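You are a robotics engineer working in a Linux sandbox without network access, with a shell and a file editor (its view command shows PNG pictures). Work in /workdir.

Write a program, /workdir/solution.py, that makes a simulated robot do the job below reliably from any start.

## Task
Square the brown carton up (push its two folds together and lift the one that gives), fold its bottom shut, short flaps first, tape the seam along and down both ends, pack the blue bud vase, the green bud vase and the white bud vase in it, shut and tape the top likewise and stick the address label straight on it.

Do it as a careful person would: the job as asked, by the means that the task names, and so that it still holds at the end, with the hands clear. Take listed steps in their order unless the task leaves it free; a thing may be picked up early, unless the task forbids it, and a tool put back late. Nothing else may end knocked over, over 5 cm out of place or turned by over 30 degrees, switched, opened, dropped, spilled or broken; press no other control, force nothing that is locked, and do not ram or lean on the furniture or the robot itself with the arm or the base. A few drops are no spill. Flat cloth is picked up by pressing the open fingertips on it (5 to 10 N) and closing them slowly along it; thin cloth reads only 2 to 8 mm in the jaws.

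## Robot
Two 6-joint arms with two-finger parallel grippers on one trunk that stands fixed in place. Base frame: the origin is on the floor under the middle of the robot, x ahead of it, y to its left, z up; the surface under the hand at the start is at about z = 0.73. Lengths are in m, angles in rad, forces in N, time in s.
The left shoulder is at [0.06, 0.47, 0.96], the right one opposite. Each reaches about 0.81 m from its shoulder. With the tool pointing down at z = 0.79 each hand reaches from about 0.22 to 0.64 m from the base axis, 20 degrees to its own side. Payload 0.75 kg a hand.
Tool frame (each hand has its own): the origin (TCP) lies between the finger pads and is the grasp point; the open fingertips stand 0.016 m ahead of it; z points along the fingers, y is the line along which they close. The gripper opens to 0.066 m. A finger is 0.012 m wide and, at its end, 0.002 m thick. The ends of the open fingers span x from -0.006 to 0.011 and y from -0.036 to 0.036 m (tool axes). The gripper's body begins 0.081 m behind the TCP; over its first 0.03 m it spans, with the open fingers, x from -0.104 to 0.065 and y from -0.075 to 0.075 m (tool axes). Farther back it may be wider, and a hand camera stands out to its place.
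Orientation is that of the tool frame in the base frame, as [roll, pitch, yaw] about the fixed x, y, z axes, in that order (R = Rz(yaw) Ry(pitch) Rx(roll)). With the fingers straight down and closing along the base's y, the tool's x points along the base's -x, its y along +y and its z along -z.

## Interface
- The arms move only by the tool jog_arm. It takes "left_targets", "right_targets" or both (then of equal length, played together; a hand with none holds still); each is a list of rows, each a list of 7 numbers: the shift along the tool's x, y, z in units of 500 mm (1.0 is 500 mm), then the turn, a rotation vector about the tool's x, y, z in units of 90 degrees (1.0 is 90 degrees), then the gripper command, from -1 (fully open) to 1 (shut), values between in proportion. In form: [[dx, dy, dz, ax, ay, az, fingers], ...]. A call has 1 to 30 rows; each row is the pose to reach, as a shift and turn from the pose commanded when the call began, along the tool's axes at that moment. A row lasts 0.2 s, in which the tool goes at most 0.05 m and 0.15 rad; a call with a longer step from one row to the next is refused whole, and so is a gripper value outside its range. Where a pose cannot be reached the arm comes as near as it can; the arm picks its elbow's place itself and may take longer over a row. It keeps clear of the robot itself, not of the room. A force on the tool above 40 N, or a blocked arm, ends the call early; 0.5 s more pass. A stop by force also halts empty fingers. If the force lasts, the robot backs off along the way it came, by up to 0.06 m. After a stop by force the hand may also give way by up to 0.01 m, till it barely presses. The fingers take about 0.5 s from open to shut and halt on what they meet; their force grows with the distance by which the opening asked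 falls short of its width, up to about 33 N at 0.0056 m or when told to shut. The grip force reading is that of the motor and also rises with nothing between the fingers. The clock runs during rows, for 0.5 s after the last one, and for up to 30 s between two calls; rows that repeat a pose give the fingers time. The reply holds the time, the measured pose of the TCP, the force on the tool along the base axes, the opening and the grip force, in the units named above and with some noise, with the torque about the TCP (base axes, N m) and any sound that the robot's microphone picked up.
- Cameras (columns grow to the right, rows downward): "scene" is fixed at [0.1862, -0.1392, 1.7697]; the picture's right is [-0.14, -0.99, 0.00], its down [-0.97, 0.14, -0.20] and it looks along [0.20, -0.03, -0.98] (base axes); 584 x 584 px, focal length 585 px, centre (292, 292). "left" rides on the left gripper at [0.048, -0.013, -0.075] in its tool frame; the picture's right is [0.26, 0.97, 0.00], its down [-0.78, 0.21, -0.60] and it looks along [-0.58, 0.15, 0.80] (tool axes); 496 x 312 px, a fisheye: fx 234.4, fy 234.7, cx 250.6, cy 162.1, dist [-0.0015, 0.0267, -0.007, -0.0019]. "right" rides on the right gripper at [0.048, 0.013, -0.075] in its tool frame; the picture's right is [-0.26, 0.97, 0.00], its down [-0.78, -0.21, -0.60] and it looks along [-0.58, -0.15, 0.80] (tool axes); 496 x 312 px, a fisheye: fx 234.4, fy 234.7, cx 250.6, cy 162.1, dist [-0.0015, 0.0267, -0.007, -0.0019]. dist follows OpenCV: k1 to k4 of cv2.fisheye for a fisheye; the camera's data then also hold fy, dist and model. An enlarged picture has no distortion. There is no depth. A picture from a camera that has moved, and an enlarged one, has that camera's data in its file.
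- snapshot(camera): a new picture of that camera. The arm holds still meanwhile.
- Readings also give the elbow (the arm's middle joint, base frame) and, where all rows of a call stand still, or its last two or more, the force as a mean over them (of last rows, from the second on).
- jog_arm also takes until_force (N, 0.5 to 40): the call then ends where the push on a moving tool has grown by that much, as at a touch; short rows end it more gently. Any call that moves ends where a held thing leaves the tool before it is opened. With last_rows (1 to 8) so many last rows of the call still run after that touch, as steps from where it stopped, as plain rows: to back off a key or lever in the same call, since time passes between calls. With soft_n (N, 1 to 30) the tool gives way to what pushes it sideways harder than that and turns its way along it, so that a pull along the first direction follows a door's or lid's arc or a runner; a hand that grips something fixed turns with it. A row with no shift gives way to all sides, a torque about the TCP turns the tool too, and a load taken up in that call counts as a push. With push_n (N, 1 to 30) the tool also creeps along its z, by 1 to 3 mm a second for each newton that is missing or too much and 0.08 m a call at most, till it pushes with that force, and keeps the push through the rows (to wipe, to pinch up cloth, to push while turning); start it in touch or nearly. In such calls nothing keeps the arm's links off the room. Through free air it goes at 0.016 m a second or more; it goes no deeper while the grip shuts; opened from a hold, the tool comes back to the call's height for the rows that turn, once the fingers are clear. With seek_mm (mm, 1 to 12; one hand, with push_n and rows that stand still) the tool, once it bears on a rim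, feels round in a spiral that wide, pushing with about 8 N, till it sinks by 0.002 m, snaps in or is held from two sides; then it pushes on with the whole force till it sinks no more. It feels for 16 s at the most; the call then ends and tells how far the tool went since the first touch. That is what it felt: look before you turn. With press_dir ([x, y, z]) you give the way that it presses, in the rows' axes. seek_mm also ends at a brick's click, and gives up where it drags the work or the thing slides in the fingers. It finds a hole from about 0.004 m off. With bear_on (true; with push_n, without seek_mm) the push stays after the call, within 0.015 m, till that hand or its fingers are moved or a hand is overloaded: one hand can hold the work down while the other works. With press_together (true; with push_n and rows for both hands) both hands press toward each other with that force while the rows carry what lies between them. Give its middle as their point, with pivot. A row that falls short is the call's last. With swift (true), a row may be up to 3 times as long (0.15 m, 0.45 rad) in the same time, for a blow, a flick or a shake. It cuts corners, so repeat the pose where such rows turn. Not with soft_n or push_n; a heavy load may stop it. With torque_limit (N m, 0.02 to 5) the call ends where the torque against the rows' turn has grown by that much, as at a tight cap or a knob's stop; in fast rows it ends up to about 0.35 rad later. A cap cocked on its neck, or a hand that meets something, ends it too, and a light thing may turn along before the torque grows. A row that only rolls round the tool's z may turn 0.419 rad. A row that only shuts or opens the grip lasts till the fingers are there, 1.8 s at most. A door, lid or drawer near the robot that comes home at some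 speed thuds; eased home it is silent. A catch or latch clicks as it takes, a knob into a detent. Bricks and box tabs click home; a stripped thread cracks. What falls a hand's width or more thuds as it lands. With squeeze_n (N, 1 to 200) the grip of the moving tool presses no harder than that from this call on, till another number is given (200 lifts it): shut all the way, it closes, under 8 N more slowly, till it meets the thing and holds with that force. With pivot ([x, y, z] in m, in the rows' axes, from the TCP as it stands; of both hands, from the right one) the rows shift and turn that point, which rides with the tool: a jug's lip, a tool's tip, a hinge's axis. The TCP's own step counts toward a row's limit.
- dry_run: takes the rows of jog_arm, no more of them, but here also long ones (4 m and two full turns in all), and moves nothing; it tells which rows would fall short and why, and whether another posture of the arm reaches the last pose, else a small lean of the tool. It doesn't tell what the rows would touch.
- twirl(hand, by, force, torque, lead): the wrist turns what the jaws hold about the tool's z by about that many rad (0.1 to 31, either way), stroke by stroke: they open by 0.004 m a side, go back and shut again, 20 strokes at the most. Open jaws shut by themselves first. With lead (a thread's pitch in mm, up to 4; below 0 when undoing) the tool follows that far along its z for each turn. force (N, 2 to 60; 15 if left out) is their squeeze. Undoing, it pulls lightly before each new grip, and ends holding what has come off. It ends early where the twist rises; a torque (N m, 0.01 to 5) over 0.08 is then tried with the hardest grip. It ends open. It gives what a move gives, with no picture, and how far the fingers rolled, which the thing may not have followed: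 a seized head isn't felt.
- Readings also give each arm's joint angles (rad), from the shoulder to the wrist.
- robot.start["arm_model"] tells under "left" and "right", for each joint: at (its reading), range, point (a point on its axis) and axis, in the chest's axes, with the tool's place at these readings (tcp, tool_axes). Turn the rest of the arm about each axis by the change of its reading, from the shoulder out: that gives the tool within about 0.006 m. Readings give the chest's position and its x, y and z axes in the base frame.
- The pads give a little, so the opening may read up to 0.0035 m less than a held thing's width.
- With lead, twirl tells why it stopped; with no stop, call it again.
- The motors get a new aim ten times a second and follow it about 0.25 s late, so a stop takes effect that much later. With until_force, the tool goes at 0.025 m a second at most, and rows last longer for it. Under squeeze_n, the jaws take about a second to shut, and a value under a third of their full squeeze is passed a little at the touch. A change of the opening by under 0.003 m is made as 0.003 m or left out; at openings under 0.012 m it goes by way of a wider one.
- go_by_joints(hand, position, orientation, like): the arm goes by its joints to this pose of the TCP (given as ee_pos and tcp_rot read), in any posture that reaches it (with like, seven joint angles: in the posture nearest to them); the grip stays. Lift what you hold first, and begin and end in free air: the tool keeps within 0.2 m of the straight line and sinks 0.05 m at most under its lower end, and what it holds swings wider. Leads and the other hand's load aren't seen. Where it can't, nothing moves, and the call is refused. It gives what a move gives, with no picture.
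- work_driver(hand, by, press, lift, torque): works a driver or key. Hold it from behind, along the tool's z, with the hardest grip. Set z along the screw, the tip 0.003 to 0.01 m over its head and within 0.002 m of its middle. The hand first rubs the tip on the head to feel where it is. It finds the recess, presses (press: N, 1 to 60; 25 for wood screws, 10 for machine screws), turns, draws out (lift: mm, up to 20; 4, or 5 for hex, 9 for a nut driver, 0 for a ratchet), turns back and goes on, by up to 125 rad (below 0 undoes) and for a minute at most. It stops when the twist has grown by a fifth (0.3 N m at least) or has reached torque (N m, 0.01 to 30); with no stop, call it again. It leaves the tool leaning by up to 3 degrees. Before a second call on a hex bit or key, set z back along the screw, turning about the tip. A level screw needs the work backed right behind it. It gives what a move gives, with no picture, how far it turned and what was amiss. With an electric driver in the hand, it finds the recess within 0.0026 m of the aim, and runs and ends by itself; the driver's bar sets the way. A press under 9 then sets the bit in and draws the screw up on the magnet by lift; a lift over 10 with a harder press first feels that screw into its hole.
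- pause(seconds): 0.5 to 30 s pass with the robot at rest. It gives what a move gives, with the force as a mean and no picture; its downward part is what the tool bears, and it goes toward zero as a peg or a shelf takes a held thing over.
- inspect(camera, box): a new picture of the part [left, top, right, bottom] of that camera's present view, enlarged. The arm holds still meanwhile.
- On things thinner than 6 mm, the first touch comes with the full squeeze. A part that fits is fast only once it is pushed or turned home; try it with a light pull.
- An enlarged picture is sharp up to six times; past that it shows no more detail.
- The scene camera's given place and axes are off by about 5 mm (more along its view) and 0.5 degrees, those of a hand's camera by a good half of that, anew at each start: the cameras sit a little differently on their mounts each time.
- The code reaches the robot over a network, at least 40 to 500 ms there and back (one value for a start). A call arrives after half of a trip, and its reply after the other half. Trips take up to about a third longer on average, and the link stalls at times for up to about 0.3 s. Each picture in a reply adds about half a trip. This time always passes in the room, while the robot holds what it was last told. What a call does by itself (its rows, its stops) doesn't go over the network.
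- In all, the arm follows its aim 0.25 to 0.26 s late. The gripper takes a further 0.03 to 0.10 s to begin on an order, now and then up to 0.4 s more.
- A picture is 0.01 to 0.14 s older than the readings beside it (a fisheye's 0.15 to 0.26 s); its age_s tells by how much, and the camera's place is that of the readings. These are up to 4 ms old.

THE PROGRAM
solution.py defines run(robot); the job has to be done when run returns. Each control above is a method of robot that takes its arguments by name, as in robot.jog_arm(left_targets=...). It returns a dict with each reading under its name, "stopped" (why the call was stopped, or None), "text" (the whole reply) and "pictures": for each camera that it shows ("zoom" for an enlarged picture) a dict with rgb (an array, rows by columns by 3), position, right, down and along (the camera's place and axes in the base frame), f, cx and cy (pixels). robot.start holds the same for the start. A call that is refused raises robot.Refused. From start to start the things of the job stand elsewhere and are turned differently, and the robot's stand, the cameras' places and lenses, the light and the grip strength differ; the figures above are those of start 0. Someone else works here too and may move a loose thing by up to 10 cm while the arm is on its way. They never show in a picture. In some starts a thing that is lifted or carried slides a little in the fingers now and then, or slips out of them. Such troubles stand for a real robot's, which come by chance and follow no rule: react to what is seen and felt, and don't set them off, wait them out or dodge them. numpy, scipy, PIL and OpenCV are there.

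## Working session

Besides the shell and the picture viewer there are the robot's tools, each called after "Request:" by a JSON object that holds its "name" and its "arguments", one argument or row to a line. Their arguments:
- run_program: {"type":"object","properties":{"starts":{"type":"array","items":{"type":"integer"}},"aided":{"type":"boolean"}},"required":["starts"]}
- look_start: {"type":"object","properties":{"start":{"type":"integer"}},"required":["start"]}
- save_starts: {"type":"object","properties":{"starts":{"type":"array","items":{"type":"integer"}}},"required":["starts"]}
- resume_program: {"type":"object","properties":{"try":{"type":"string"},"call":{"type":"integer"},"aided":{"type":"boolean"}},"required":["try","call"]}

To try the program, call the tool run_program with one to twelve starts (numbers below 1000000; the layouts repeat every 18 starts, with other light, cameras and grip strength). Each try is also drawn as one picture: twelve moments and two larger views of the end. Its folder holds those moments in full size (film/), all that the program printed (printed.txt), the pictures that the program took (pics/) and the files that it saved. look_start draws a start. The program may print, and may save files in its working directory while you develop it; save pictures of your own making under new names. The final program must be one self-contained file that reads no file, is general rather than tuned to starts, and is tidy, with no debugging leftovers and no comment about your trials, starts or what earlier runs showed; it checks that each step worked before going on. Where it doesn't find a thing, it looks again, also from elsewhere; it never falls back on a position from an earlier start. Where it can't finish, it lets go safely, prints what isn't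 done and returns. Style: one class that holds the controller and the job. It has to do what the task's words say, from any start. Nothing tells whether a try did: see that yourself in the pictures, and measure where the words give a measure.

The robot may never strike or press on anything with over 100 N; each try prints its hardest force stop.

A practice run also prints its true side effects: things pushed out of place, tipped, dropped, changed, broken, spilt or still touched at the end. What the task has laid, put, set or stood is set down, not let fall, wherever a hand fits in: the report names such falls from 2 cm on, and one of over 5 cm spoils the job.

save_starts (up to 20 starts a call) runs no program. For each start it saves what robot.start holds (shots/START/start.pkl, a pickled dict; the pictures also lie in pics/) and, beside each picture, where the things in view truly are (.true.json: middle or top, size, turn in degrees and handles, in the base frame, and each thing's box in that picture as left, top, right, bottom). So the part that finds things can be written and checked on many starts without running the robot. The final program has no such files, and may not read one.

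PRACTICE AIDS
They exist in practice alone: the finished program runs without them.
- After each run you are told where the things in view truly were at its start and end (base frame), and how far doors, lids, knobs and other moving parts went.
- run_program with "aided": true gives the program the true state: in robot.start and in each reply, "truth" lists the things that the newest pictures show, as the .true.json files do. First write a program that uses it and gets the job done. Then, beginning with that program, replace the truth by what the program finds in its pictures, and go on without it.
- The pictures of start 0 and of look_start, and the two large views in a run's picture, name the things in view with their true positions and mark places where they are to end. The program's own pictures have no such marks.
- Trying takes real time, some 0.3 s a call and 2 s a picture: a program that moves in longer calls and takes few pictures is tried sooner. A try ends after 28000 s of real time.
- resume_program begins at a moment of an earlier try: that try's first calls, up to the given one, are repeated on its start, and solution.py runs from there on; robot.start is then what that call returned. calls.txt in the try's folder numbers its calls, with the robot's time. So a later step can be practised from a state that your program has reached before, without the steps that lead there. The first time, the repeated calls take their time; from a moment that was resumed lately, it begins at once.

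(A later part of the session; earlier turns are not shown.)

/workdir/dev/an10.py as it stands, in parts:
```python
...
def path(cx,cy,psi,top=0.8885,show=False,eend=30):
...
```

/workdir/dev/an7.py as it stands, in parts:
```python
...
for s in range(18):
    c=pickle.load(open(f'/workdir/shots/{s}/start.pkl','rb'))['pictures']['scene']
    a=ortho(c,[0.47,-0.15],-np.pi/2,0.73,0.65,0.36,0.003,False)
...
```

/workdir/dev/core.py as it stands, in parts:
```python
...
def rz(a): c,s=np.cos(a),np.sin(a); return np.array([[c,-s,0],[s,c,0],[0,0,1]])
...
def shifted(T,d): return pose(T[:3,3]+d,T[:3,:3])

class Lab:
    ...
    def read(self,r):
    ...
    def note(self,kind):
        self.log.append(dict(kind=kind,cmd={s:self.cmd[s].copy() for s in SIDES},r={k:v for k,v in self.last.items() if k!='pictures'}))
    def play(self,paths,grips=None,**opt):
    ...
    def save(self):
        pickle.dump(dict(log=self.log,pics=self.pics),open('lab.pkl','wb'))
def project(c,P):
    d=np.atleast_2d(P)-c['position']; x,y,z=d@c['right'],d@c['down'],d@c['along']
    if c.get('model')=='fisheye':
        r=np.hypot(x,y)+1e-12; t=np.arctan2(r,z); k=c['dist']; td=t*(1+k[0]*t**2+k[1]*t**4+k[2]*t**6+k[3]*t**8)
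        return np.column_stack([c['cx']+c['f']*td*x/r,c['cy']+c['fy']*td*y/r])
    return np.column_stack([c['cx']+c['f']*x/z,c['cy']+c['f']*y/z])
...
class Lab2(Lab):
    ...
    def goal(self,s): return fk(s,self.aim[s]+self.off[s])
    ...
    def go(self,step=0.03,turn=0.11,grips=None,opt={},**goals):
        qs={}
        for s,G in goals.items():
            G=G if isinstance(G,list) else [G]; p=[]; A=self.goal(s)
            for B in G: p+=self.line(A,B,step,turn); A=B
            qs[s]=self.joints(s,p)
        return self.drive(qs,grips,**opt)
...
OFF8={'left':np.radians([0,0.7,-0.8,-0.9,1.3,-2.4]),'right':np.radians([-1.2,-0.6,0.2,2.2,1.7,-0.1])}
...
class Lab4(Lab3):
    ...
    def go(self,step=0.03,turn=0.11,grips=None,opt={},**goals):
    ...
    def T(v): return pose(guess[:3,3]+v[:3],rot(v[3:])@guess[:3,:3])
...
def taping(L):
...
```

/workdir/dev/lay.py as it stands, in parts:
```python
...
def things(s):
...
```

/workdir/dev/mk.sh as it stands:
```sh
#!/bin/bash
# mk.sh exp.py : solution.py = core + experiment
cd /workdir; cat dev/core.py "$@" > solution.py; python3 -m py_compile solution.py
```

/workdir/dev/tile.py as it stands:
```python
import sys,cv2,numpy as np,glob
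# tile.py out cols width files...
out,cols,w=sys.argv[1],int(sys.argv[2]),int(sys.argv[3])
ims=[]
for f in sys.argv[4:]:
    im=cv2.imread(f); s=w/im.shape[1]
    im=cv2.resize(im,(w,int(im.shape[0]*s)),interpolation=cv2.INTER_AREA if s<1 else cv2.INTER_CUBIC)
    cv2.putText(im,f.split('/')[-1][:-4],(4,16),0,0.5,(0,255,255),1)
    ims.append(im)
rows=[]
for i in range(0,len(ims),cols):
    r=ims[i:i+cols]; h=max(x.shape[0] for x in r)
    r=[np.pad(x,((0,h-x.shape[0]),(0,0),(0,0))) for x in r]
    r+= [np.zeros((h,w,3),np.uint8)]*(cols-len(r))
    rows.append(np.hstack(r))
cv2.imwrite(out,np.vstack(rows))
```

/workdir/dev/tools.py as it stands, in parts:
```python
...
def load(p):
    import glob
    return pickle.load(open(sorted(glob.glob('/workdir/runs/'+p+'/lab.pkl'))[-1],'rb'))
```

```bash
cd /workdir; ls runs/052_start8/pics/*.png | tail -14; python3 dev/tile.py view/a.png 4 380 $(ls runs/052_start8/pics/*zoom.png | tail -9 | head -8)
```

```text
runs/052_start8/pics/113_zoom.png
runs/052_start8/pics/115_zoom.png
runs/052_start8/pics/117_zoom.png
runs/052_start8/pics/118_right.png
runs/052_start8/pics/120_zoom.png
runs/052_start8/pics/123_zoom.png
runs/052_start8/pics/124_right.png
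runs/052_start8/pics/126_zoom.png
runs/052_start8/pics/128_zoom.png
runs/052_start8/pics/129_right.png
runs/052_start8/pics/131_zoom.png
runs/052_start8/pics/133_zoom.png
runs/052_start8/pics/134_right.png
```

View /workdir/view/a.png

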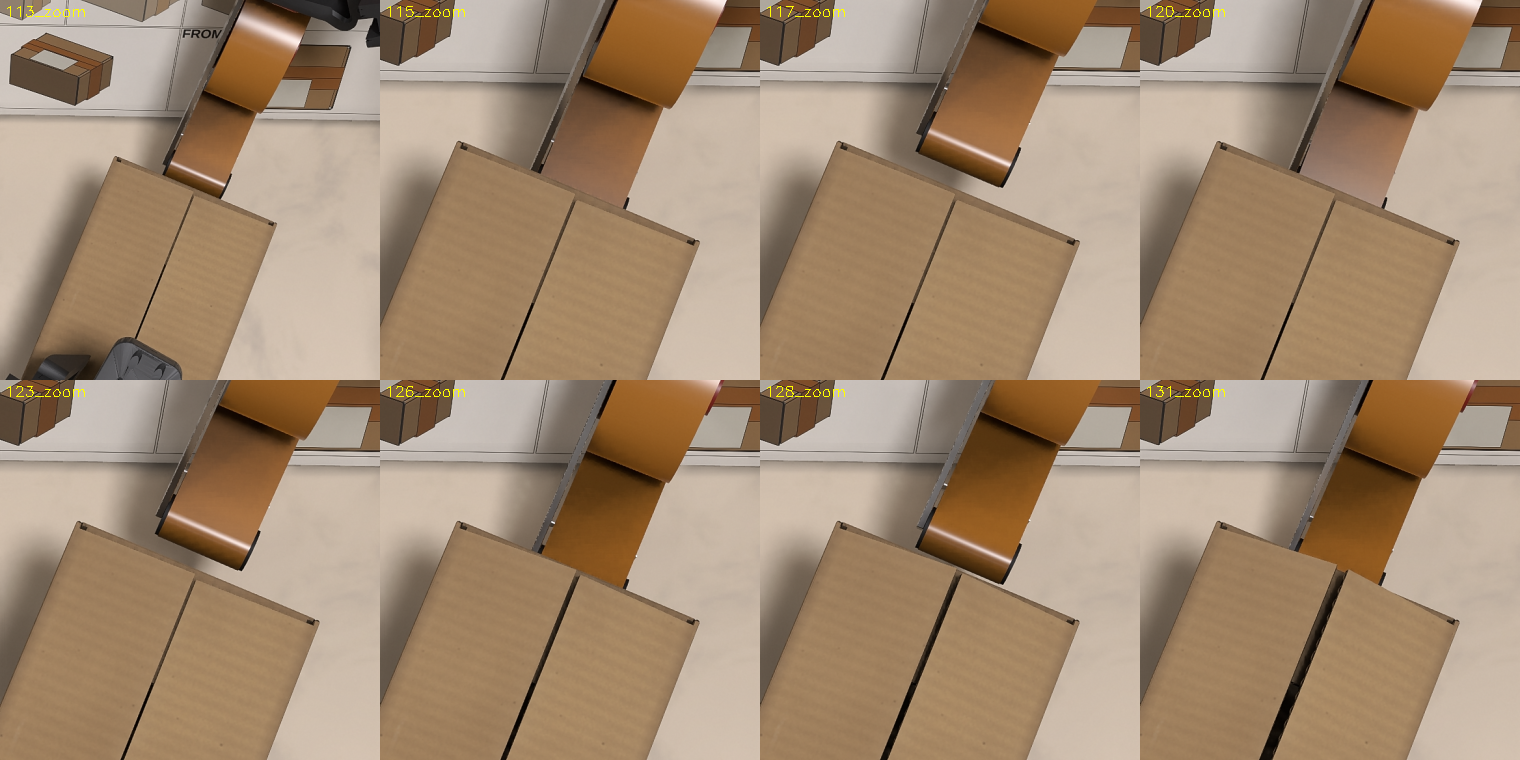

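```bash
cd /workdir; cat > dev/e32.py <<'E'
def run(robot):
    L=Lab4(robot,OFF8,'/workdir/runs/048_start8/edge.pkl')
    try:
        F,W,V,g,look=taping(L)
        L.go(right=[g(0.08,0.09,60)],step=0.01); look(0.05,0.12)
        L.go(left=shifted(L.goal('left'),V(0,-0.08,0.05)))
        for e in(15,25,35,45,60):
            print('e',e)
            L.go(right=[g(-0.07,0.04,e),g(-0.07,0.02,e)],step=0.02); L.go(right=[g(-0.07,0.017,e,0,-5)],step=0.005); look(-0.05,0.1)
            L.go(right=[g(-0.05,0.035,e)],step=0.008); look(-0.05,0.1)
            L.go(right=[g(-0.03,0.09,e)],step=0.02)
    finally: L.save()
E
dev/mk.sh dev/e32.py
```

```text
(no output)
```

Request:
{"name": "resume_program", "arguments": {
  "try": "048_start8",
  "call": 101,
  "aided": true
}}

```text
start 8: the program ran to its end; ended at 219 s after 33 calls; force stops 0; side effects: parcel gun is still touched; picture: runs/053_start8/film.png
truly, at the start (base frame, m): brown carton middle [0.401, -0.127, 0.732], turned -82.0 degrees; bud vase middle [0.348, 0.215, 0.777], turned 75.0 degrees; brown carton inside top [0.359, -0.133, 0.798], turned -82.0 degrees; bud vase middle [0.331, 0.12, 0.777], turned 75.0 degrees; bud vase middle [0.42, 0.15, 0.777], turned 75.0 degrees; address label middle [0.538, 0.106, 0.805], turned -89.0 degrees; brown carton left wall middle [0.396, -0.092, 0.738], turned to 2.0 degrees (shut 90.0, open 0.0); brown carton front bottom flap middle [0.321, -0.138, 0.732], turned to 0.0 degrees (shut 90.0, open 0.0); brown carton left bottom flap middle [0.319, -0.103, 0.738], turned to 0.0 degrees (shut 90.0, open 0.0); brown carton back wall middle [0.42, -0.255, 0.74], turned to 178.0 degrees (shut 90.0, open 0.0); brown carton back bottom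 flap middle [0.339, -0.267, 0.74], turned to 0.0 degrees (shut 90.0, open 0.0); brown carton left top flap middle [0.473, -0.081, 0.738], turned to 0.0 degrees (shut 90.0, open 0.0); brown carton front top flap middle [0.482, -0.115, 0.732], turned to 0.0 degrees (shut 90.0, open 0.0); vase board middle [0.377, 0.157, 0.736], turned -105.0 degrees; brown carton back top flap middle [0.5, -0.244, 0.74], turned to 0.0 degrees (shut 90.0, open 0.0); label feeder middle [0.57, 0.106, 0.767], turned -89.0 degrees
truly, at the end (base frame, m): brown carton middle [0.387, -0.254, 0.844], turned -24.0 degrees; bud vase middle [0.348, 0.215, 0.777], turned 75.0 degrees; brown carton inside top [0.415, -0.193, 0.886], turned -24.0 degrees; bud vase middle [0.331, 0.12, 0.777], turned 75.0 degrees; bud vase middle [0.42, 0.15, 0.777], turned 75.0 degrees; address label middle [0.538, 0.106, 0.805], turned -89.0 degrees; red tape gun middle [0.423, -0.194, 1.132], turned -24.0 degrees; vase board middle [0.377, 0.157, 0.736], turned -105.0 degrees; brown carton back wall middle [0.445, -0.134, 0.844], turned to 91.3 degrees (shut 90.0, open 0.0); label feeder middle [0.57, 0.106, 0.767], turned -89.0 degrees; brown carton back bottom flap middle [0.431, -0.164, 0.892], turned to 90.3 degrees (shut 90.0, open 0.0); brown carton front bottom flap middle [0.401, -0.224, 0.892], turned to 90.3 degrees (shut 90.0, open 0.0); brown carton left bottom flap middle [0.353, -0.166, 0.888], turned to 90.0 degrees (shut 90.0, open 0.0); brown carton left wall middle [0.324, -0.152, 0.844], turned to 88.7 degrees (shut 90.0, open 0.0); brown carton right bottom flap middle [0.479, -0.222, 0.888], turned to 90.0 degrees (shut 90.0, open 0.0); brown carton back top flap middle [0.443, -0.137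, 0.763], turned to 6.6 degrees (shut 90.0, open 0.0)
truly, parts that move: brown carton left wall turns from 90 (shut) to 0 (open) degrees: 2 at the start, 2 to 88.7 on the way, 88.7 at the end; brown carton front bottom flap turns from 90 (shut) to 0 (open) degrees: 0 at the start, 0 to 90.3 on the way, 90.3 at the end; brown carton left bottom flap turns from 90 (shut) to 0 (open) degrees: 0 at the start, 0 to 90 on the way, 90 at the end; brown carton back wall turns from 90 (shut) to 0 (open) degrees: 178 at the start, 91.3 to 178 on the way, 91.3 at the end; brown carton back bottom flap turns from 90 (shut) to 0 (open) degrees: 0 at the start, 0 to 90.4 on the way, 90.3 at the end; brown carton left top flap turns from 90 (shut) to 0 (open) degrees: 0 at the start, 0 to 0 on the way, -0 at the end; brown carton front top flap turns from 90 (shut) to 0 (open) degrees: 0 at the start, 0 to 0 on the way, 0 at the end; brown carton back top flap turns from 90 (shut) to 0 (open) degrees: 0 at the start, 0 to 9.4 on the way, 6.6 at the end
   box [-0.     0.003 -0.044] yaw 0.1 tilt 0.2 {'bbf': 90.4, 'fbf': 90.3}    gun  slip deg [ 0.4 -0.6  0.2] roller err [ 0 -1  4] roller [ 0.08  -0.004  0.096] open 0.0219 Fr [  1.   2. -13.] e [1. 3. 7.]
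e 15
   >> ['heard: snap']
   >> ['heard: rip']
   box [-0.     0.003 -0.044] yaw 0.2 tilt 0.1 {'bbf': 90.4, 'fbf': 90.3}    gun  slip deg [ 0.7 -0.3  0.8] roller err [ 1 -3  3] roller [-0.071  0.002  0.018] open 0.0219 Fr [1. 4. 7.] e [-2.  1. -3.]
   box [-0.     0.003 -0.044] yaw 0.2 tilt 0.1 {'bbf': 90.4, 'fbf': 90.3}    gun  slip deg [0.5 0.  0.3] roller err [ 2 -5  3] roller [-0.052 -0.002  0.038] open 0.0219 Fr [ -1.  -2. -15.] e [2. 3. 7.]
e 25
   box [-0.     0.003 -0.044] yaw 0.2 tilt 0.1 {'bbf': 90.3, 'fbf': 90.3}    gun  slip deg [ 0.7 -0.6  0.4] roller err [ 2 -5  4] roller [-0.071  0.     0.016] open 0.0219 Fr [0. 2. 7.] e [-1.  4. -2.]
   box [-0.     0.003 -0.044] yaw 0.2 tilt 0.1 {'bbf': 90.3, 'fbf': 90.3}    gun  slip deg [ 1.3 -0.4  0.3] roller err [ 2 -4  3] roller [-0.052 -0.002  0.038] open 0.0219 Fr [  2.   0. -14.] e [3. 2. 6.]
e 35
   box [-0.     0.003 -0.044] yaw 0.2 tilt 0.1 {'bbf': 90.3, 'fbf': 90.3}    gun  slip deg [ 0.8 -0.4  0.4] roller err [ 2 -4  3] roller [-0.075  0.001  0.017] open 0.0219 Fr [1. 0. 8.] e [ 0.  2. -3.]
   box [-0.     0.003 -0.044] yaw 0.2 tilt 0.1 {'bbf': 90.3, 'fbf': 90.3}    gun  slip deg [ 0.7 -0.2  0.4] roller err [ 2 -3  2] roller [-0.051 -0.001  0.038] open 0.0219 Fr [  2.   1. -12.] e [1. 2. 6.]
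e 45
   box [-0.     0.003 -0.044] yaw 0.2 tilt 0.1 {'bbf': 90.3, 'fbf': 90.3}    gun  slip deg [ 0.1 -0.2  0.8] roller err [ 2 -2  3] roller [-0.077  0.001  0.018] open 0.0219 Fr [4. 0. 5.] e [ 1.  1. -1.]
   box [-0.     0.003 -0.044] yaw 0.1 tilt 0.1 {'bbf': 90.3, 'fbf': 90.3}    gun  slip deg [ 0.7 -0.3  0.7] roller err [ 2 -1  2] roller [-0.053 -0.002  0.039] open 0.0219 Fr [ 1.  4. -4.] e [1. 2. 6.]
e 60
   box [-0.     0.003 -0.044] yaw 0.2 tilt 0.0 {'bbf': 90.3, 'fbf': 90.3}    gun  slip deg [ 1.5 -0.5  0.2] roller err [ 1 -3  1] roller [-0.074 -0.001  0.017] open 0.0219 Fr [ 2.  3. 10.] e [ 2.  2. -0.]
   box [-0.     0.003 -0.044] yaw 0.2 tilt 0.0 {'bbf': 90.3, 'fbf': 90.3}    gun  slip deg [ 0.2 -0.4 -0.3] roller err [ 1 -4  2] roller [-0.055 -0.005  0.041] open 0.0219 Fr [  1.   2. -14.] e [5. 1. 8.]
   >> ['heard: snap']
```

```bash
cd /workdir; python3 dev/tile.py view/a.png 4 360 $(ls runs/053_start8/pics/*zoom.png | tail -11 | sed -n '1,5p;7p;9p;11p')
```

```text
(no output)
```

View /workdir/view/a.png

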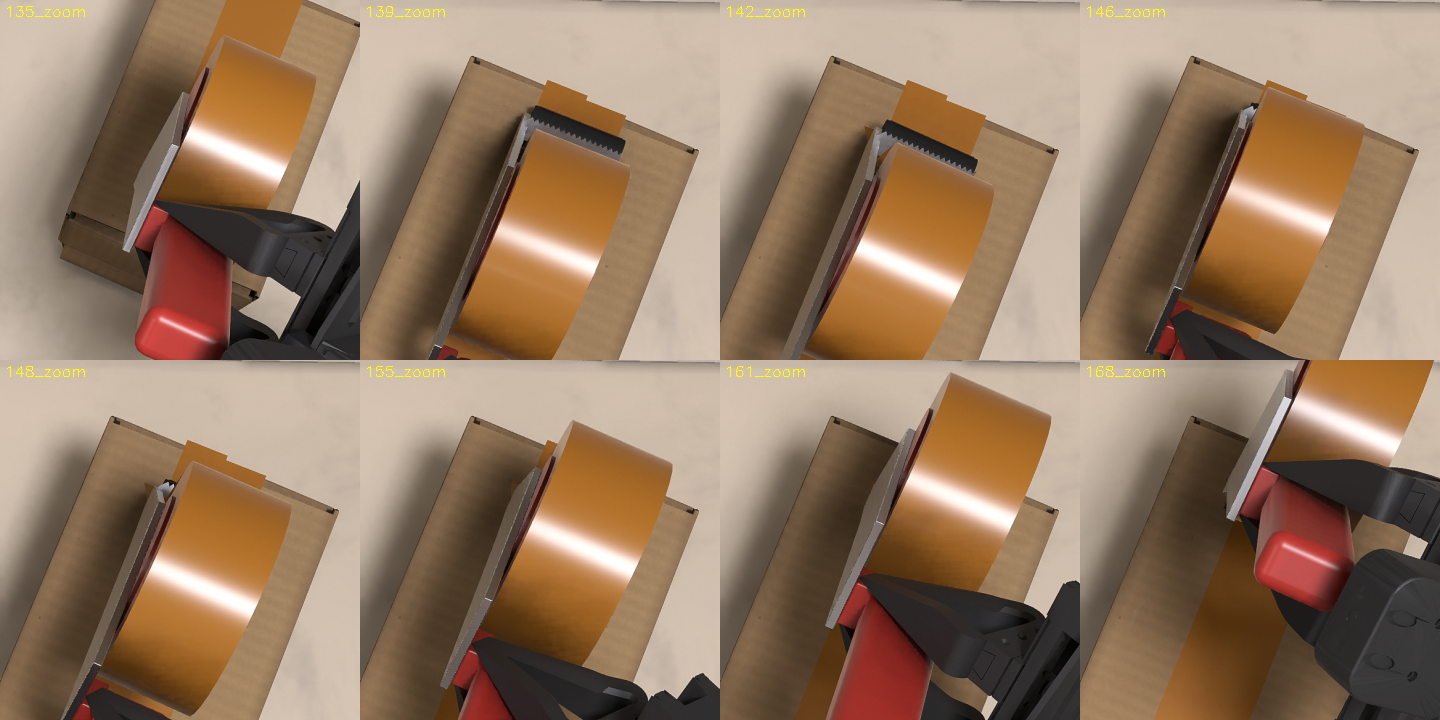

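```bash
cd /workdir; cat > dev/e31.py <<'E'
def run(robot):
    L=Lab4(robot,OFF8,'/workdir/runs/047_start8/gun.pkl')
    try:
        F,W,V,g,look=taping(L); look(-0.1)
        for z,e,f in((-0.032,108,6),(-0.032,108,10),(-0.02,108,10),(-0.008,108,10)):
            print('z,e,f',z,e,f)
            L.go(right=[g(-0.125,z,e),g(-0.116,z,e),g(-0.1155,z,e,f)],step=0.005); L.read(L.robot.pause(seconds=1)); print(L.last['text'][-60:]); look(-0.1,0.1)
            L.go(right=[g(-0.14,z,e)],step=0.008); look(-0.1,0.1)
    finally: L.save()
E
dev/mk.sh dev/e31.py
```

```text
(no output)
```

Request:
{"name": "resume_program", "arguments": {
  "try": "047_start8",
  "call": 84,
  "aided": true
}}

```text
start 8: the program ran to its end; ended at 183 s after 21 calls; force stops 0; side effects: parcel back bottom is still touched; parcel front bottom is still touched; parcel gun is still touched; picture: runs/054_start8/film.png
truly, at the start (base frame, m): brown carton middle [0.401, -0.127, 0.732], turned -82.0 degrees; bud vase middle [0.348, 0.215, 0.777], turned 75.0 degrees; brown carton inside top [0.359, -0.133, 0.798], turned -82.0 degrees; bud vase middle [0.331, 0.12, 0.777], turned 75.0 degrees; bud vase middle [0.42, 0.15, 0.777], turned 75.0 degrees; address label middle [0.538, 0.106, 0.805], turned -89.0 degrees; brown carton left wall middle [0.396, -0.092, 0.738], turned to 2.0 degrees (shut 90.0, open 0.0); brown carton front bottom flap middle [0.321, -0.138, 0.732], turned to 0.0 degrees (shut 90.0, open 0.0); brown carton left bottom flap middle [0.319, -0.103, 0.738], turned to 0.0 degrees (shut 90.0, open 0.0); brown carton back wall middle [0.42, -0.255, 0.74], turned to 178.0 degrees (shut 90.0, open 0.0); brown carton back bottom flap middle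 [0.339, -0.267, 0.74], turned to 0.0 degrees (shut 90.0, open 0.0); brown carton left top flap middle [0.473, -0.081, 0.738], turned to 0.0 degrees (shut 90.0, open 0.0); brown carton front top flap middle [0.482, -0.115, 0.732], turned to 0.0 degrees (shut 90.0, open 0.0); vase board middle [0.377, 0.157, 0.736], turned -105.0 degrees; brown carton back top flap middle [0.5, -0.244, 0.74], turned to 0.0 degrees (shut 90.0, open 0.0); label feeder middle [0.57, 0.106, 0.767], turned -89.0 degrees
truly, at the end (base frame, m): brown carton middle [0.388, -0.251, 0.844], turned -24.0 degrees; bud vase middle [0.348, 0.215, 0.777], turned 75.0 degrees; brown carton inside top [0.416, -0.19, 0.886], turned -24.0 degrees; bud vase middle [0.331, 0.12, 0.777], turned 75.0 degrees; bud vase middle [0.42, 0.15, 0.777], turned 75.0 degrees; address label middle [0.538, 0.106, 0.805], turned -89.0 degrees; brown carton left bottom flap middle [0.354, -0.163, 0.888], turned to 90.0 degrees (shut 90.0, open 0.0); red tape gun middle [0.63, -0.289, 0.997], turned 149.0 degrees; brown carton left wall middle [0.324, -0.149, 0.844], turned to 88.7 degrees (shut 90.0, open 0.0); brown carton front bottom flap middle [0.402, -0.221, 0.892], turned to 90.4 degrees (shut 90.0, open 0.0); brown carton back bottom flap middle [0.432, -0.16, 0.891], turned to 90.4 degrees (shut 90.0, open 0.0); brown carton back wall middle [0.446, -0.13, 0.843], turned to 91.3 degrees (shut 90.0, open 0.0); brown carton right bottom flap middle [0.48, -0.218, 0.888], turned to 90.0 degrees (shut 90.0, open 0.0); brown carton left top flap middle [0.324, -0.149, 0.766], turned to -0.0 degrees (shut 90.0, open 0.0); brown carton right wall middle [0.51, -0.232, 0.844], turned to 88.7 degrees (shut 90.0,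 open 0.0); leaflet middle [0.734, -0.25, 0.863], turned -93.0 degrees
truly, parts that move: brown carton left wall turns from 90 (shut) to 0 (open) degrees: 2 at the start, 2 to 88.7 on the way, 88.7 at the end; brown carton front bottom flap turns from 90 (shut) to 0 (open) degrees: 0 at the start, 0 to 90.4 on the way, 90.4 at the end; brown carton left bottom flap turns from 90 (shut) to 0 (open) degrees: 0 at the start, 0 to 90 on the way, 90 at the end; brown carton back wall turns from 90 (shut) to 0 (open) degrees: 178 at the start, 91.3 to 178 on the way, 91.3 at the end; brown carton back bottom flap turns from 90 (shut) to 0 (open) degrees: 0 at the start, 0 to 90.4 on the way, 90.4 at the end; brown carton left top flap turns from 90 (shut) to 0 (open) degrees: 0 at the start, 0 to 0 on the way, -0 at the end; brown carton front top flap turns from 90 (shut) to 0 (open) degrees: 0 at the start, 0 to 0 on the way, 0 at the end; brown carton back top flap turns from 90 (shut) to 0 (open) degrees: 0 at the start, 0 to 0 on the way, 0 at the end
   box [-0.    -0.    -0.045] yaw 0.2 tilt 0.4 {'fbf': 90.4, 'bbf': 90.4}    gun  slip deg [ 1.9  0.1 -0.3] roller err [ 0 -2 -3] roller [-0.134 -0.005 -0.048] open 0.0219 Fr [-23.  -2.  -7.] e [ 3. -1.  1.]
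z,e,f -0.032 108 6
   >> ['heard: rip']
st axes: [[1.0, 0.0, 0.0], [0.0, 1.0, 0.0], [0.0, 0.0, 1.0]]
   box [ 0.    -0.    -0.045] yaw 0.2 tilt 0.4 {'fbf': 90.4, 'bbf': 90.4}    gun  slip deg [-0.5  0.1  0.4] roller err [ 0  0 -1] roller [-0.114  0.002 -0.036] open 0.0219 Fr [27.  0. -4.] e [-4.  1. -3.]
   box [ 0.    -0.    -0.045] yaw 0.2 tilt 0.4 {'fbf': 90.4, 'bbf': 90.4}    gun  slip deg [-0.4  0.1  0.3] roller err [ 0 -1 -2] roller [-0.143 -0.003 -0.032] open 0.0219 Fr [-24.  -0.  -8.] e [ 3. -0. -0.]
z,e,f -0.032 108 10
st axes: [[1.0, 0.0, 0.0], [0.0, 1.0, 0.0], [0.0, 0.0, 1.0]]
   box [ 0.    -0.    -0.045] yaw 0.2 tilt 0.4 {'fbf': 90.4, 'bbf': 90.4}    gun  slip deg [-0.7 -0.2  2.6] roller err [2 7 1] roller [-0.115  0.003 -0.039] open 0.0223 Fr [28.  0. -4.] e [-8.  7. -2.]
   box [ 0.    -0.    -0.045] yaw 0.2 tilt 0.4 {'fbf': 90.4, 'bbf': 90.4}    gun  slip deg [ 2.3  1.  -0.1] roller err [ 1 -1 -6] roller [-0.141 -0.007 -0.032] open 0.0219 Fr [-24.  -1.  -8.] e [2. 0. 2.]
z,e,f -0.02 108 10
   >> ['heard: rip']
st axes: [[1.0, 0.0, 0.0], [0.0, 1.0, 0.0], [0.0, 0.0, 1.0]]
   box [ 0.001 -0.001 -0.044] yaw 0.6 tilt 0.2 {'fbf': 90.4, 'bbf': 90.4}    gun  slip deg [-0.9  0.8  2.7] roller err [ 3  8 -2] roller [-0.114 -0.    -0.028] open 0.0223 Fr [28. -0. -3.] e [-9.  7. -1.]
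   box [ 0.    -0.001 -0.045] yaw 0.6 tilt 0.4 {'fbf': 90.4, 'bbf': 90.4}    gun  slip deg [0.1 1.3 0.2] roller err [ 1  0 -5] roller [-0.142 -0.006 -0.022] open 0.0219 Fr [-24.  -1.  -8.] e [ 2.  1. -1.]
z,e,f -0.008 108 10
st axes: [[1.0, 0.0, 0.0], [0.0, 1.0, 0.0], [0.0, 0.0, 1.0]]
   box [ 0.002 -0.001 -0.044] yaw 0.5 tilt 0.9 {'fbf': 90.4, 'bbf': 90.4}    gun  slip deg [0.9 1.5 2.6] roller err [ 4  8 -6] roller [-0.114 -0.004 -0.017] open 0.0223 Fr [24. -1. -4.] e [-8.  8. -1.]
   box [ 0.    -0.001 -0.045] yaw 0.6 tilt 0.4 {'fbf': 90.4, 'bbf': 90.4}    gun  slip deg [1.6 1.6 0.4] roller err [ 3  0 -7] roller [-0.144 -0.008 -0.011] open 0.0219 Fr [-25.  -1.  -9.] e [ 3. -1.  0.]
```

```bash
cd /workdir; python3 dev/tile.py view/a.png 6 310 $(for i in $(seq 0 17); do ls shots/$i/pics/*scene.png; done)
```

```text
(no output)
```

View /workdir/view/a.png

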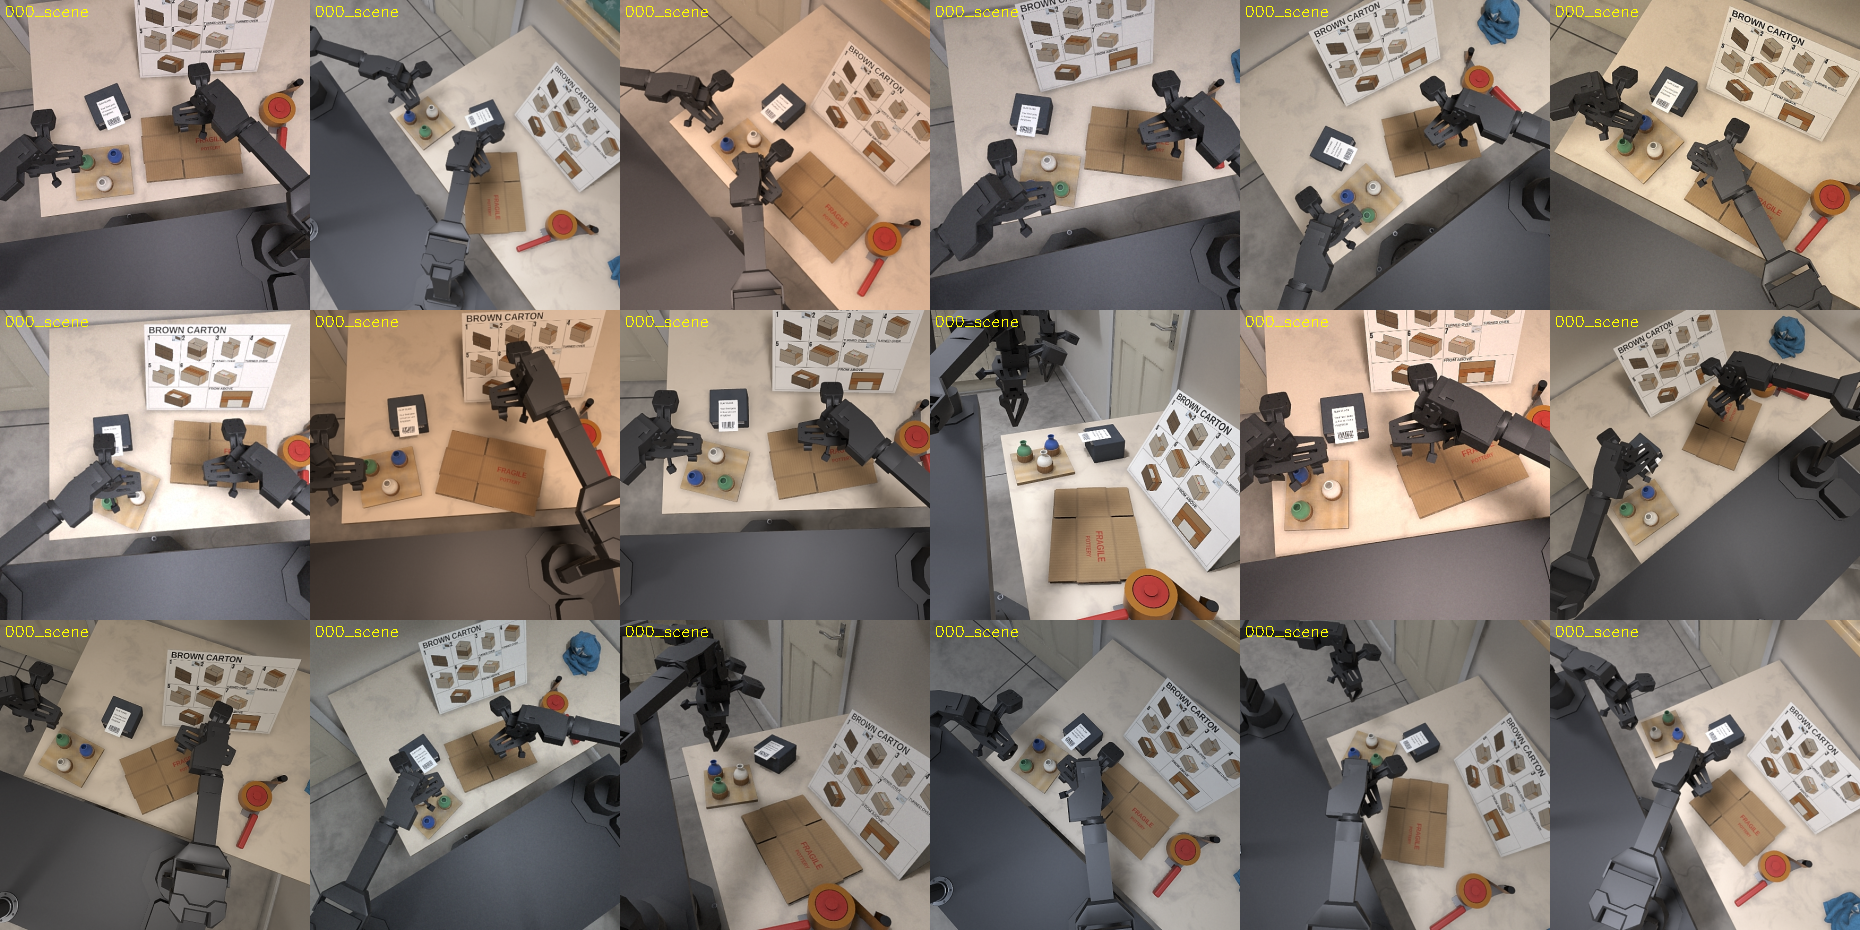

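```bash
cd /workdir; cat dev/lay.py; python3 -c "
import sys; sys.path.insert(0,'dev')
from lay import things
for t in things(3).values() if hasattr(things(3),'values') else things(3): print(t)
" | cut -c1-400 | head -30
```

```text
import json,glob,sys,numpy as np,cv2
sys.path.insert(0,'/workdir/dev')
from core import *
def things(s):
    out={}; vs=[]
    for f in glob.glob(f'/workdir/shots/{s}/pics/*.true.json'):
        for t in json.load(open(f))['things']:
            if t['name']=='bud vase':
                if not any(np.allclose(t['centre'],v['centre'],atol=0.003) for v in vs): vs.append(t)
            else: out[t['name']]=t
    out['vases']=vs
    if 'brown carton' not in out:
        w=out['brown carton left wall']; ax=np.array(w['axis']); yaw=np.degrees(np.arctan2(ax[0],-ax[1])); 
        b=out['brown carton back wall']; d=np.array(b['pivot'])-w['pivot']; yaw=np.degrees(np.arctan2(d[1],d[0]))
        out['brown carton']=dict(centre=list(np.round(np.array(b['pivot'])-rz(np.radians(yaw))@[0.2294,0,0],3)),yaw=round(yaw))
    return out
if __name__=='__main__':
    ims=[]
    for s in range(18):
        T=things(s); S=300
        im=np.full((190,345,3),255,np.uint8)
        px=lambda p:(int((0.4-p[1])*S),int((0.8-p[0])*S))
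        def rect(c,yaw,x0,x1,y0,y1,col):
            R=rz(np.radians(yaw))[:2,:2]
            cv2.polylines(im,[np.array([px(np.array(c[:2])+R@p) for p in([x0,y0],[x1,y0],[x1,y1],[x0,y1])])],True,col,1,cv2.LINE_AA)
        for r in(0.6,0.73): cv2.circle(im,px((0.06,0.47)),int(r*S),(255,180,180),1,cv2.LINE_AA)
        cv2.circle(im,px((0.06,-0.47)),int(0.6*S),(180,180,255),1,cv2.LINE_AA)
        c=T['brown carton']; rect(c['centre'],c['yaw'],-0.1,0.23,-0.113,0.113,(0,90,160)); rect(c['centre'],c['yaw'],-0.1,0.1,-0.048,0.048,(0,90,160))
        for n in('vase board','label feeder','red tape gun'):
            if n in T: t=T[n]; rect(t['centre'],t['yaw'],-t['size'][0]/2,t['size'][0]/2,-t['size'][1]/2,t['size'][1]/2,(0,0,0))
        for v in T['vases']: cv2.circle(im,px(v['centre']),8,(0,140,0),1,cv2.LINE_AA)
        cv2.putText(im,str(s),(5,20),0,0.6,(0,0,0),2); cv2.rectangle(im,(0,0),(344,189),(200,200,200),1)
        ims.append(im)
        A=np.array(c['centre'])+rz(np.radians(c['yaw']))@[-0.1,0,0]
        print(s,'carton',c['centre'][:2],c['yaw'],'A dist to Lsh %.3f'%np.hypot(A[0]-.06,A[1]-.47),'nearest vase to A %.3f'%min([np.hypot(*(A-v['centre'])[:2]) for v in T['vases']] or [9]),len(T['vases']),sorted(k for k in T if 'carton' not in k))
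    cv2.imwrite('/workdir/view/a.png',np.vstack([np.hstack(ims[i:i+3]) for i in range(0,18,3)]))
{'name': 'brown carton inside', 'top': [0.447, -0.244, 0.798], 'size': [0.188, 0.118], 'yaw': -109.0}
{'name': 'address label', 'centre': [0.59, 0.017, 0.805], 'size': [0.06, 0.102, 0.0], 'yaw': -110.0, 'tilt': 0, 'foot_top_z': [0.804, 0.806], 'box': [187, 183, 236, 225]}
{'name': 'brown carton back bottom flap', 'centre': [0.368, -0.354, 0.74], 'handles': [[0.334, -0.376, 0.74]], 'moves': 'turns', 'axis': [-0.32, -0.95, 0.0], 'pivot': [0.399, -0.365, 0.74], 'now': 0.0, 'shut_open': [90.0, 0.0], 'box': [30, 11, 119, 108]}
{'name': 'brown carton back wall', 'centre': [0.445, -0.38, 0.74], 'moves': 'turns', 'axis': [-0.95, 0.32, 0.0], 'pivot': [0.412, -0.475, 0.738], 'now': 178.0, 'shut_open': [90.0, 0.0], 'box': [28, 40, 109, 126]}
{'name': 'brown carton front bottom flap', 'centre': [0.41, -0.231, 0.732], 'handles': [[0.397, -0.192, 0.732]], 'moves': 'turns', 'axis': [0.32, 0.95, 0.0], 'pivot': [0.441, -0.242, 0.732], 'now': 0.0, 'shut_open': [90.0, 0.0], 'box': [79, 42, 166, 108]}
{'name': 'brown carton left bottom flap', 'centre': [0.425, -0.199, 0.738], 'handles': [[0.395, -0.21, 0.739]], 'moves': 'turns', 'axis': [-0.32, -0.95, 0.03], 'pivot': [0.456, -0.21, 0.738], 'now': 0.0, 'shut_open': [90.0, 0.0], 'box': [99, 64, 162, 111]}
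{'name': 'brown carton left wall', 'centre': [0.498, -0.224, 0.738], 'moves': 'turns', 'axis': [-0.95, 0.32, 0.0], 'pivot': [0.477, -0.286, 0.738], 'now': 2.0, 'shut_open': [90.0, 0.0], 'box': [95, 96, 117, 115]}
{'name': 'brown carton back top flap', 'centre': [0.522, -0.407, 0.74], 'handles': [[0.545, -0.415, 0.74]], 'moves': 'turns', 'axis': [0.32, 0.95, 0.0], 'pivot': [0.49, -0.396, 0.74], 'now': 0.0, 'shut_open': [90.0, 0.0], 'box': [30, 87, 74, 129]}
{'name': 'brown carton front top flap', 'centre': [0.564, -0.284, 0.732], 'handles': [[0.587, -0.292, 0.732]], 'moves': 'turns', 'axis': [-0.32, -0.95, 0.0], 'pivot': [0.532, -0.273, 0.732], 'now': 0.0, 'shut_open': [90.0, 0.0]}
{'name': 'brown carton left top flap', 'centre': [0.571, -0.249, 0.738], 'handles': [[0.595, -0.257, 0.738]], 'moves': 'turns', 'axis': [0.32, 0.95, -0.03], 'pivot': [0.54, -0.238, 0.738], 'now': 0.0, 'shut_open': [90.0, 0.0]}
{'name': 'vase board', 'centre': [0.405, -0.01, 0.736], 'size': [0.19, 0.17, 0.012], 'yaw': -109.0, 'tilt': 0, 'foot_top_z': [0.73, 0.742], 'box': [166, 44, 286, 165]}
{'name': 'red tape gun', 'centre': [0.47, -0.57, 0.759], 'size': [0.307, 0.125, 0.058], 'yaw': -10.0, 'tilt': 0, 'foot_top_z': [0.73, 0.788], 'handles': [[0.375, -0.571, 0.759]], 'box': [-15, 17, 53, 133]}
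[{'name': 'bud vase', 'centre': [0.38, 0.05, 0.777], 'size': [0.053, 0.053, 0.07], 'yaw': 71.0, 'tilt': 0, 'foot_top_z': [0.742, 0.812], 'box': [180, 337, 208, 361]}, {'name': 'bud vase', 'centre': [0.356, -0.044, 0.777], 'size': [0.053, 0.053, 0.07], 'yaw': 71.0, 'tilt': 0, 'foot_top_z': [0.742, 0.812], 'box': [232, 340, 264, 373]}, {'name': 'bud vase', 'centre': [0.447, -0.019, 0.777], 'size': [
{'centre': [np.float64(0.487), np.float64(-0.258), np.float64(0.738)], 'yaw': -109}
```

```bash
cd /workdir; cat > dev/top.py <<'E'
import sys,pickle; sys.path.insert(0,'/workdir/dev')
from lay import *
ims=[]; S=420
for s in range(18):
    c=pickle.load(open(f'/workdir/shots/{s}/start.pkl','rb'))['pictures']['scene']; T=things(s)
    H,W=int(0.62*S),int(1.1*S); v,u=np.mgrid[:H,:W]; P=np.c_[0.77-v.ravel()/S,0.33-u.ravel()/S,np.full(H*W,0.73)]
    uv=project(c,P).reshape(H,W,2).astype(np.float32); im=cv2.remap(c['rgb'][...,::-1].copy(),uv[...,0],uv[...,1],cv2.INTER_LINEAR)
    px=lambda p:(int((0.33-p[1])*S),int((0.77-p[0])*S))
    def rect(c,yaw,x0,x1,y0,y1,col):
        R=rz(np.radians(yaw))[:2,:2]
        cv2.polylines(im,[np.array([px(np.array(c[:2])+R@p) for p in([x0,y0],[x1,y0],[x1,y1],[x0,y1])])],True,col,1,cv2.LINE_AA)
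    k=T['brown carton']; rect(k['centre'],k['yaw'],-0.1,0.23,-0.113,0.113,(0,255,255))
    for n in('vase board','label feeder','red tape gun'):
        if n in T: t=T[n]; rect(t['centre'],t['yaw'],-t['size'][0]/2,t['size'][0]/2,-t['size'][1]/2,t['size'][1]/2,(255,255,0))
    rect([0.38,-0.21],150,-.1035,.1035,-.0685,.0685,(0,0,255)); cv2.circle(im,px((0.06,0.47)),int(0.72*S),(255,0,255),1,cv2.LINE_AA)
    cv2.putText(im,str(s),(5,20),0,0.7,(0,255,0),2); ims.append(im)
cv2.imwrite('/workdir/view/a.png',np.vstack([np.hstack(ims[i:i+3]) for i in range(0,18,3)]))
E
python3 dev/top.py
```

```text
(no output)
```

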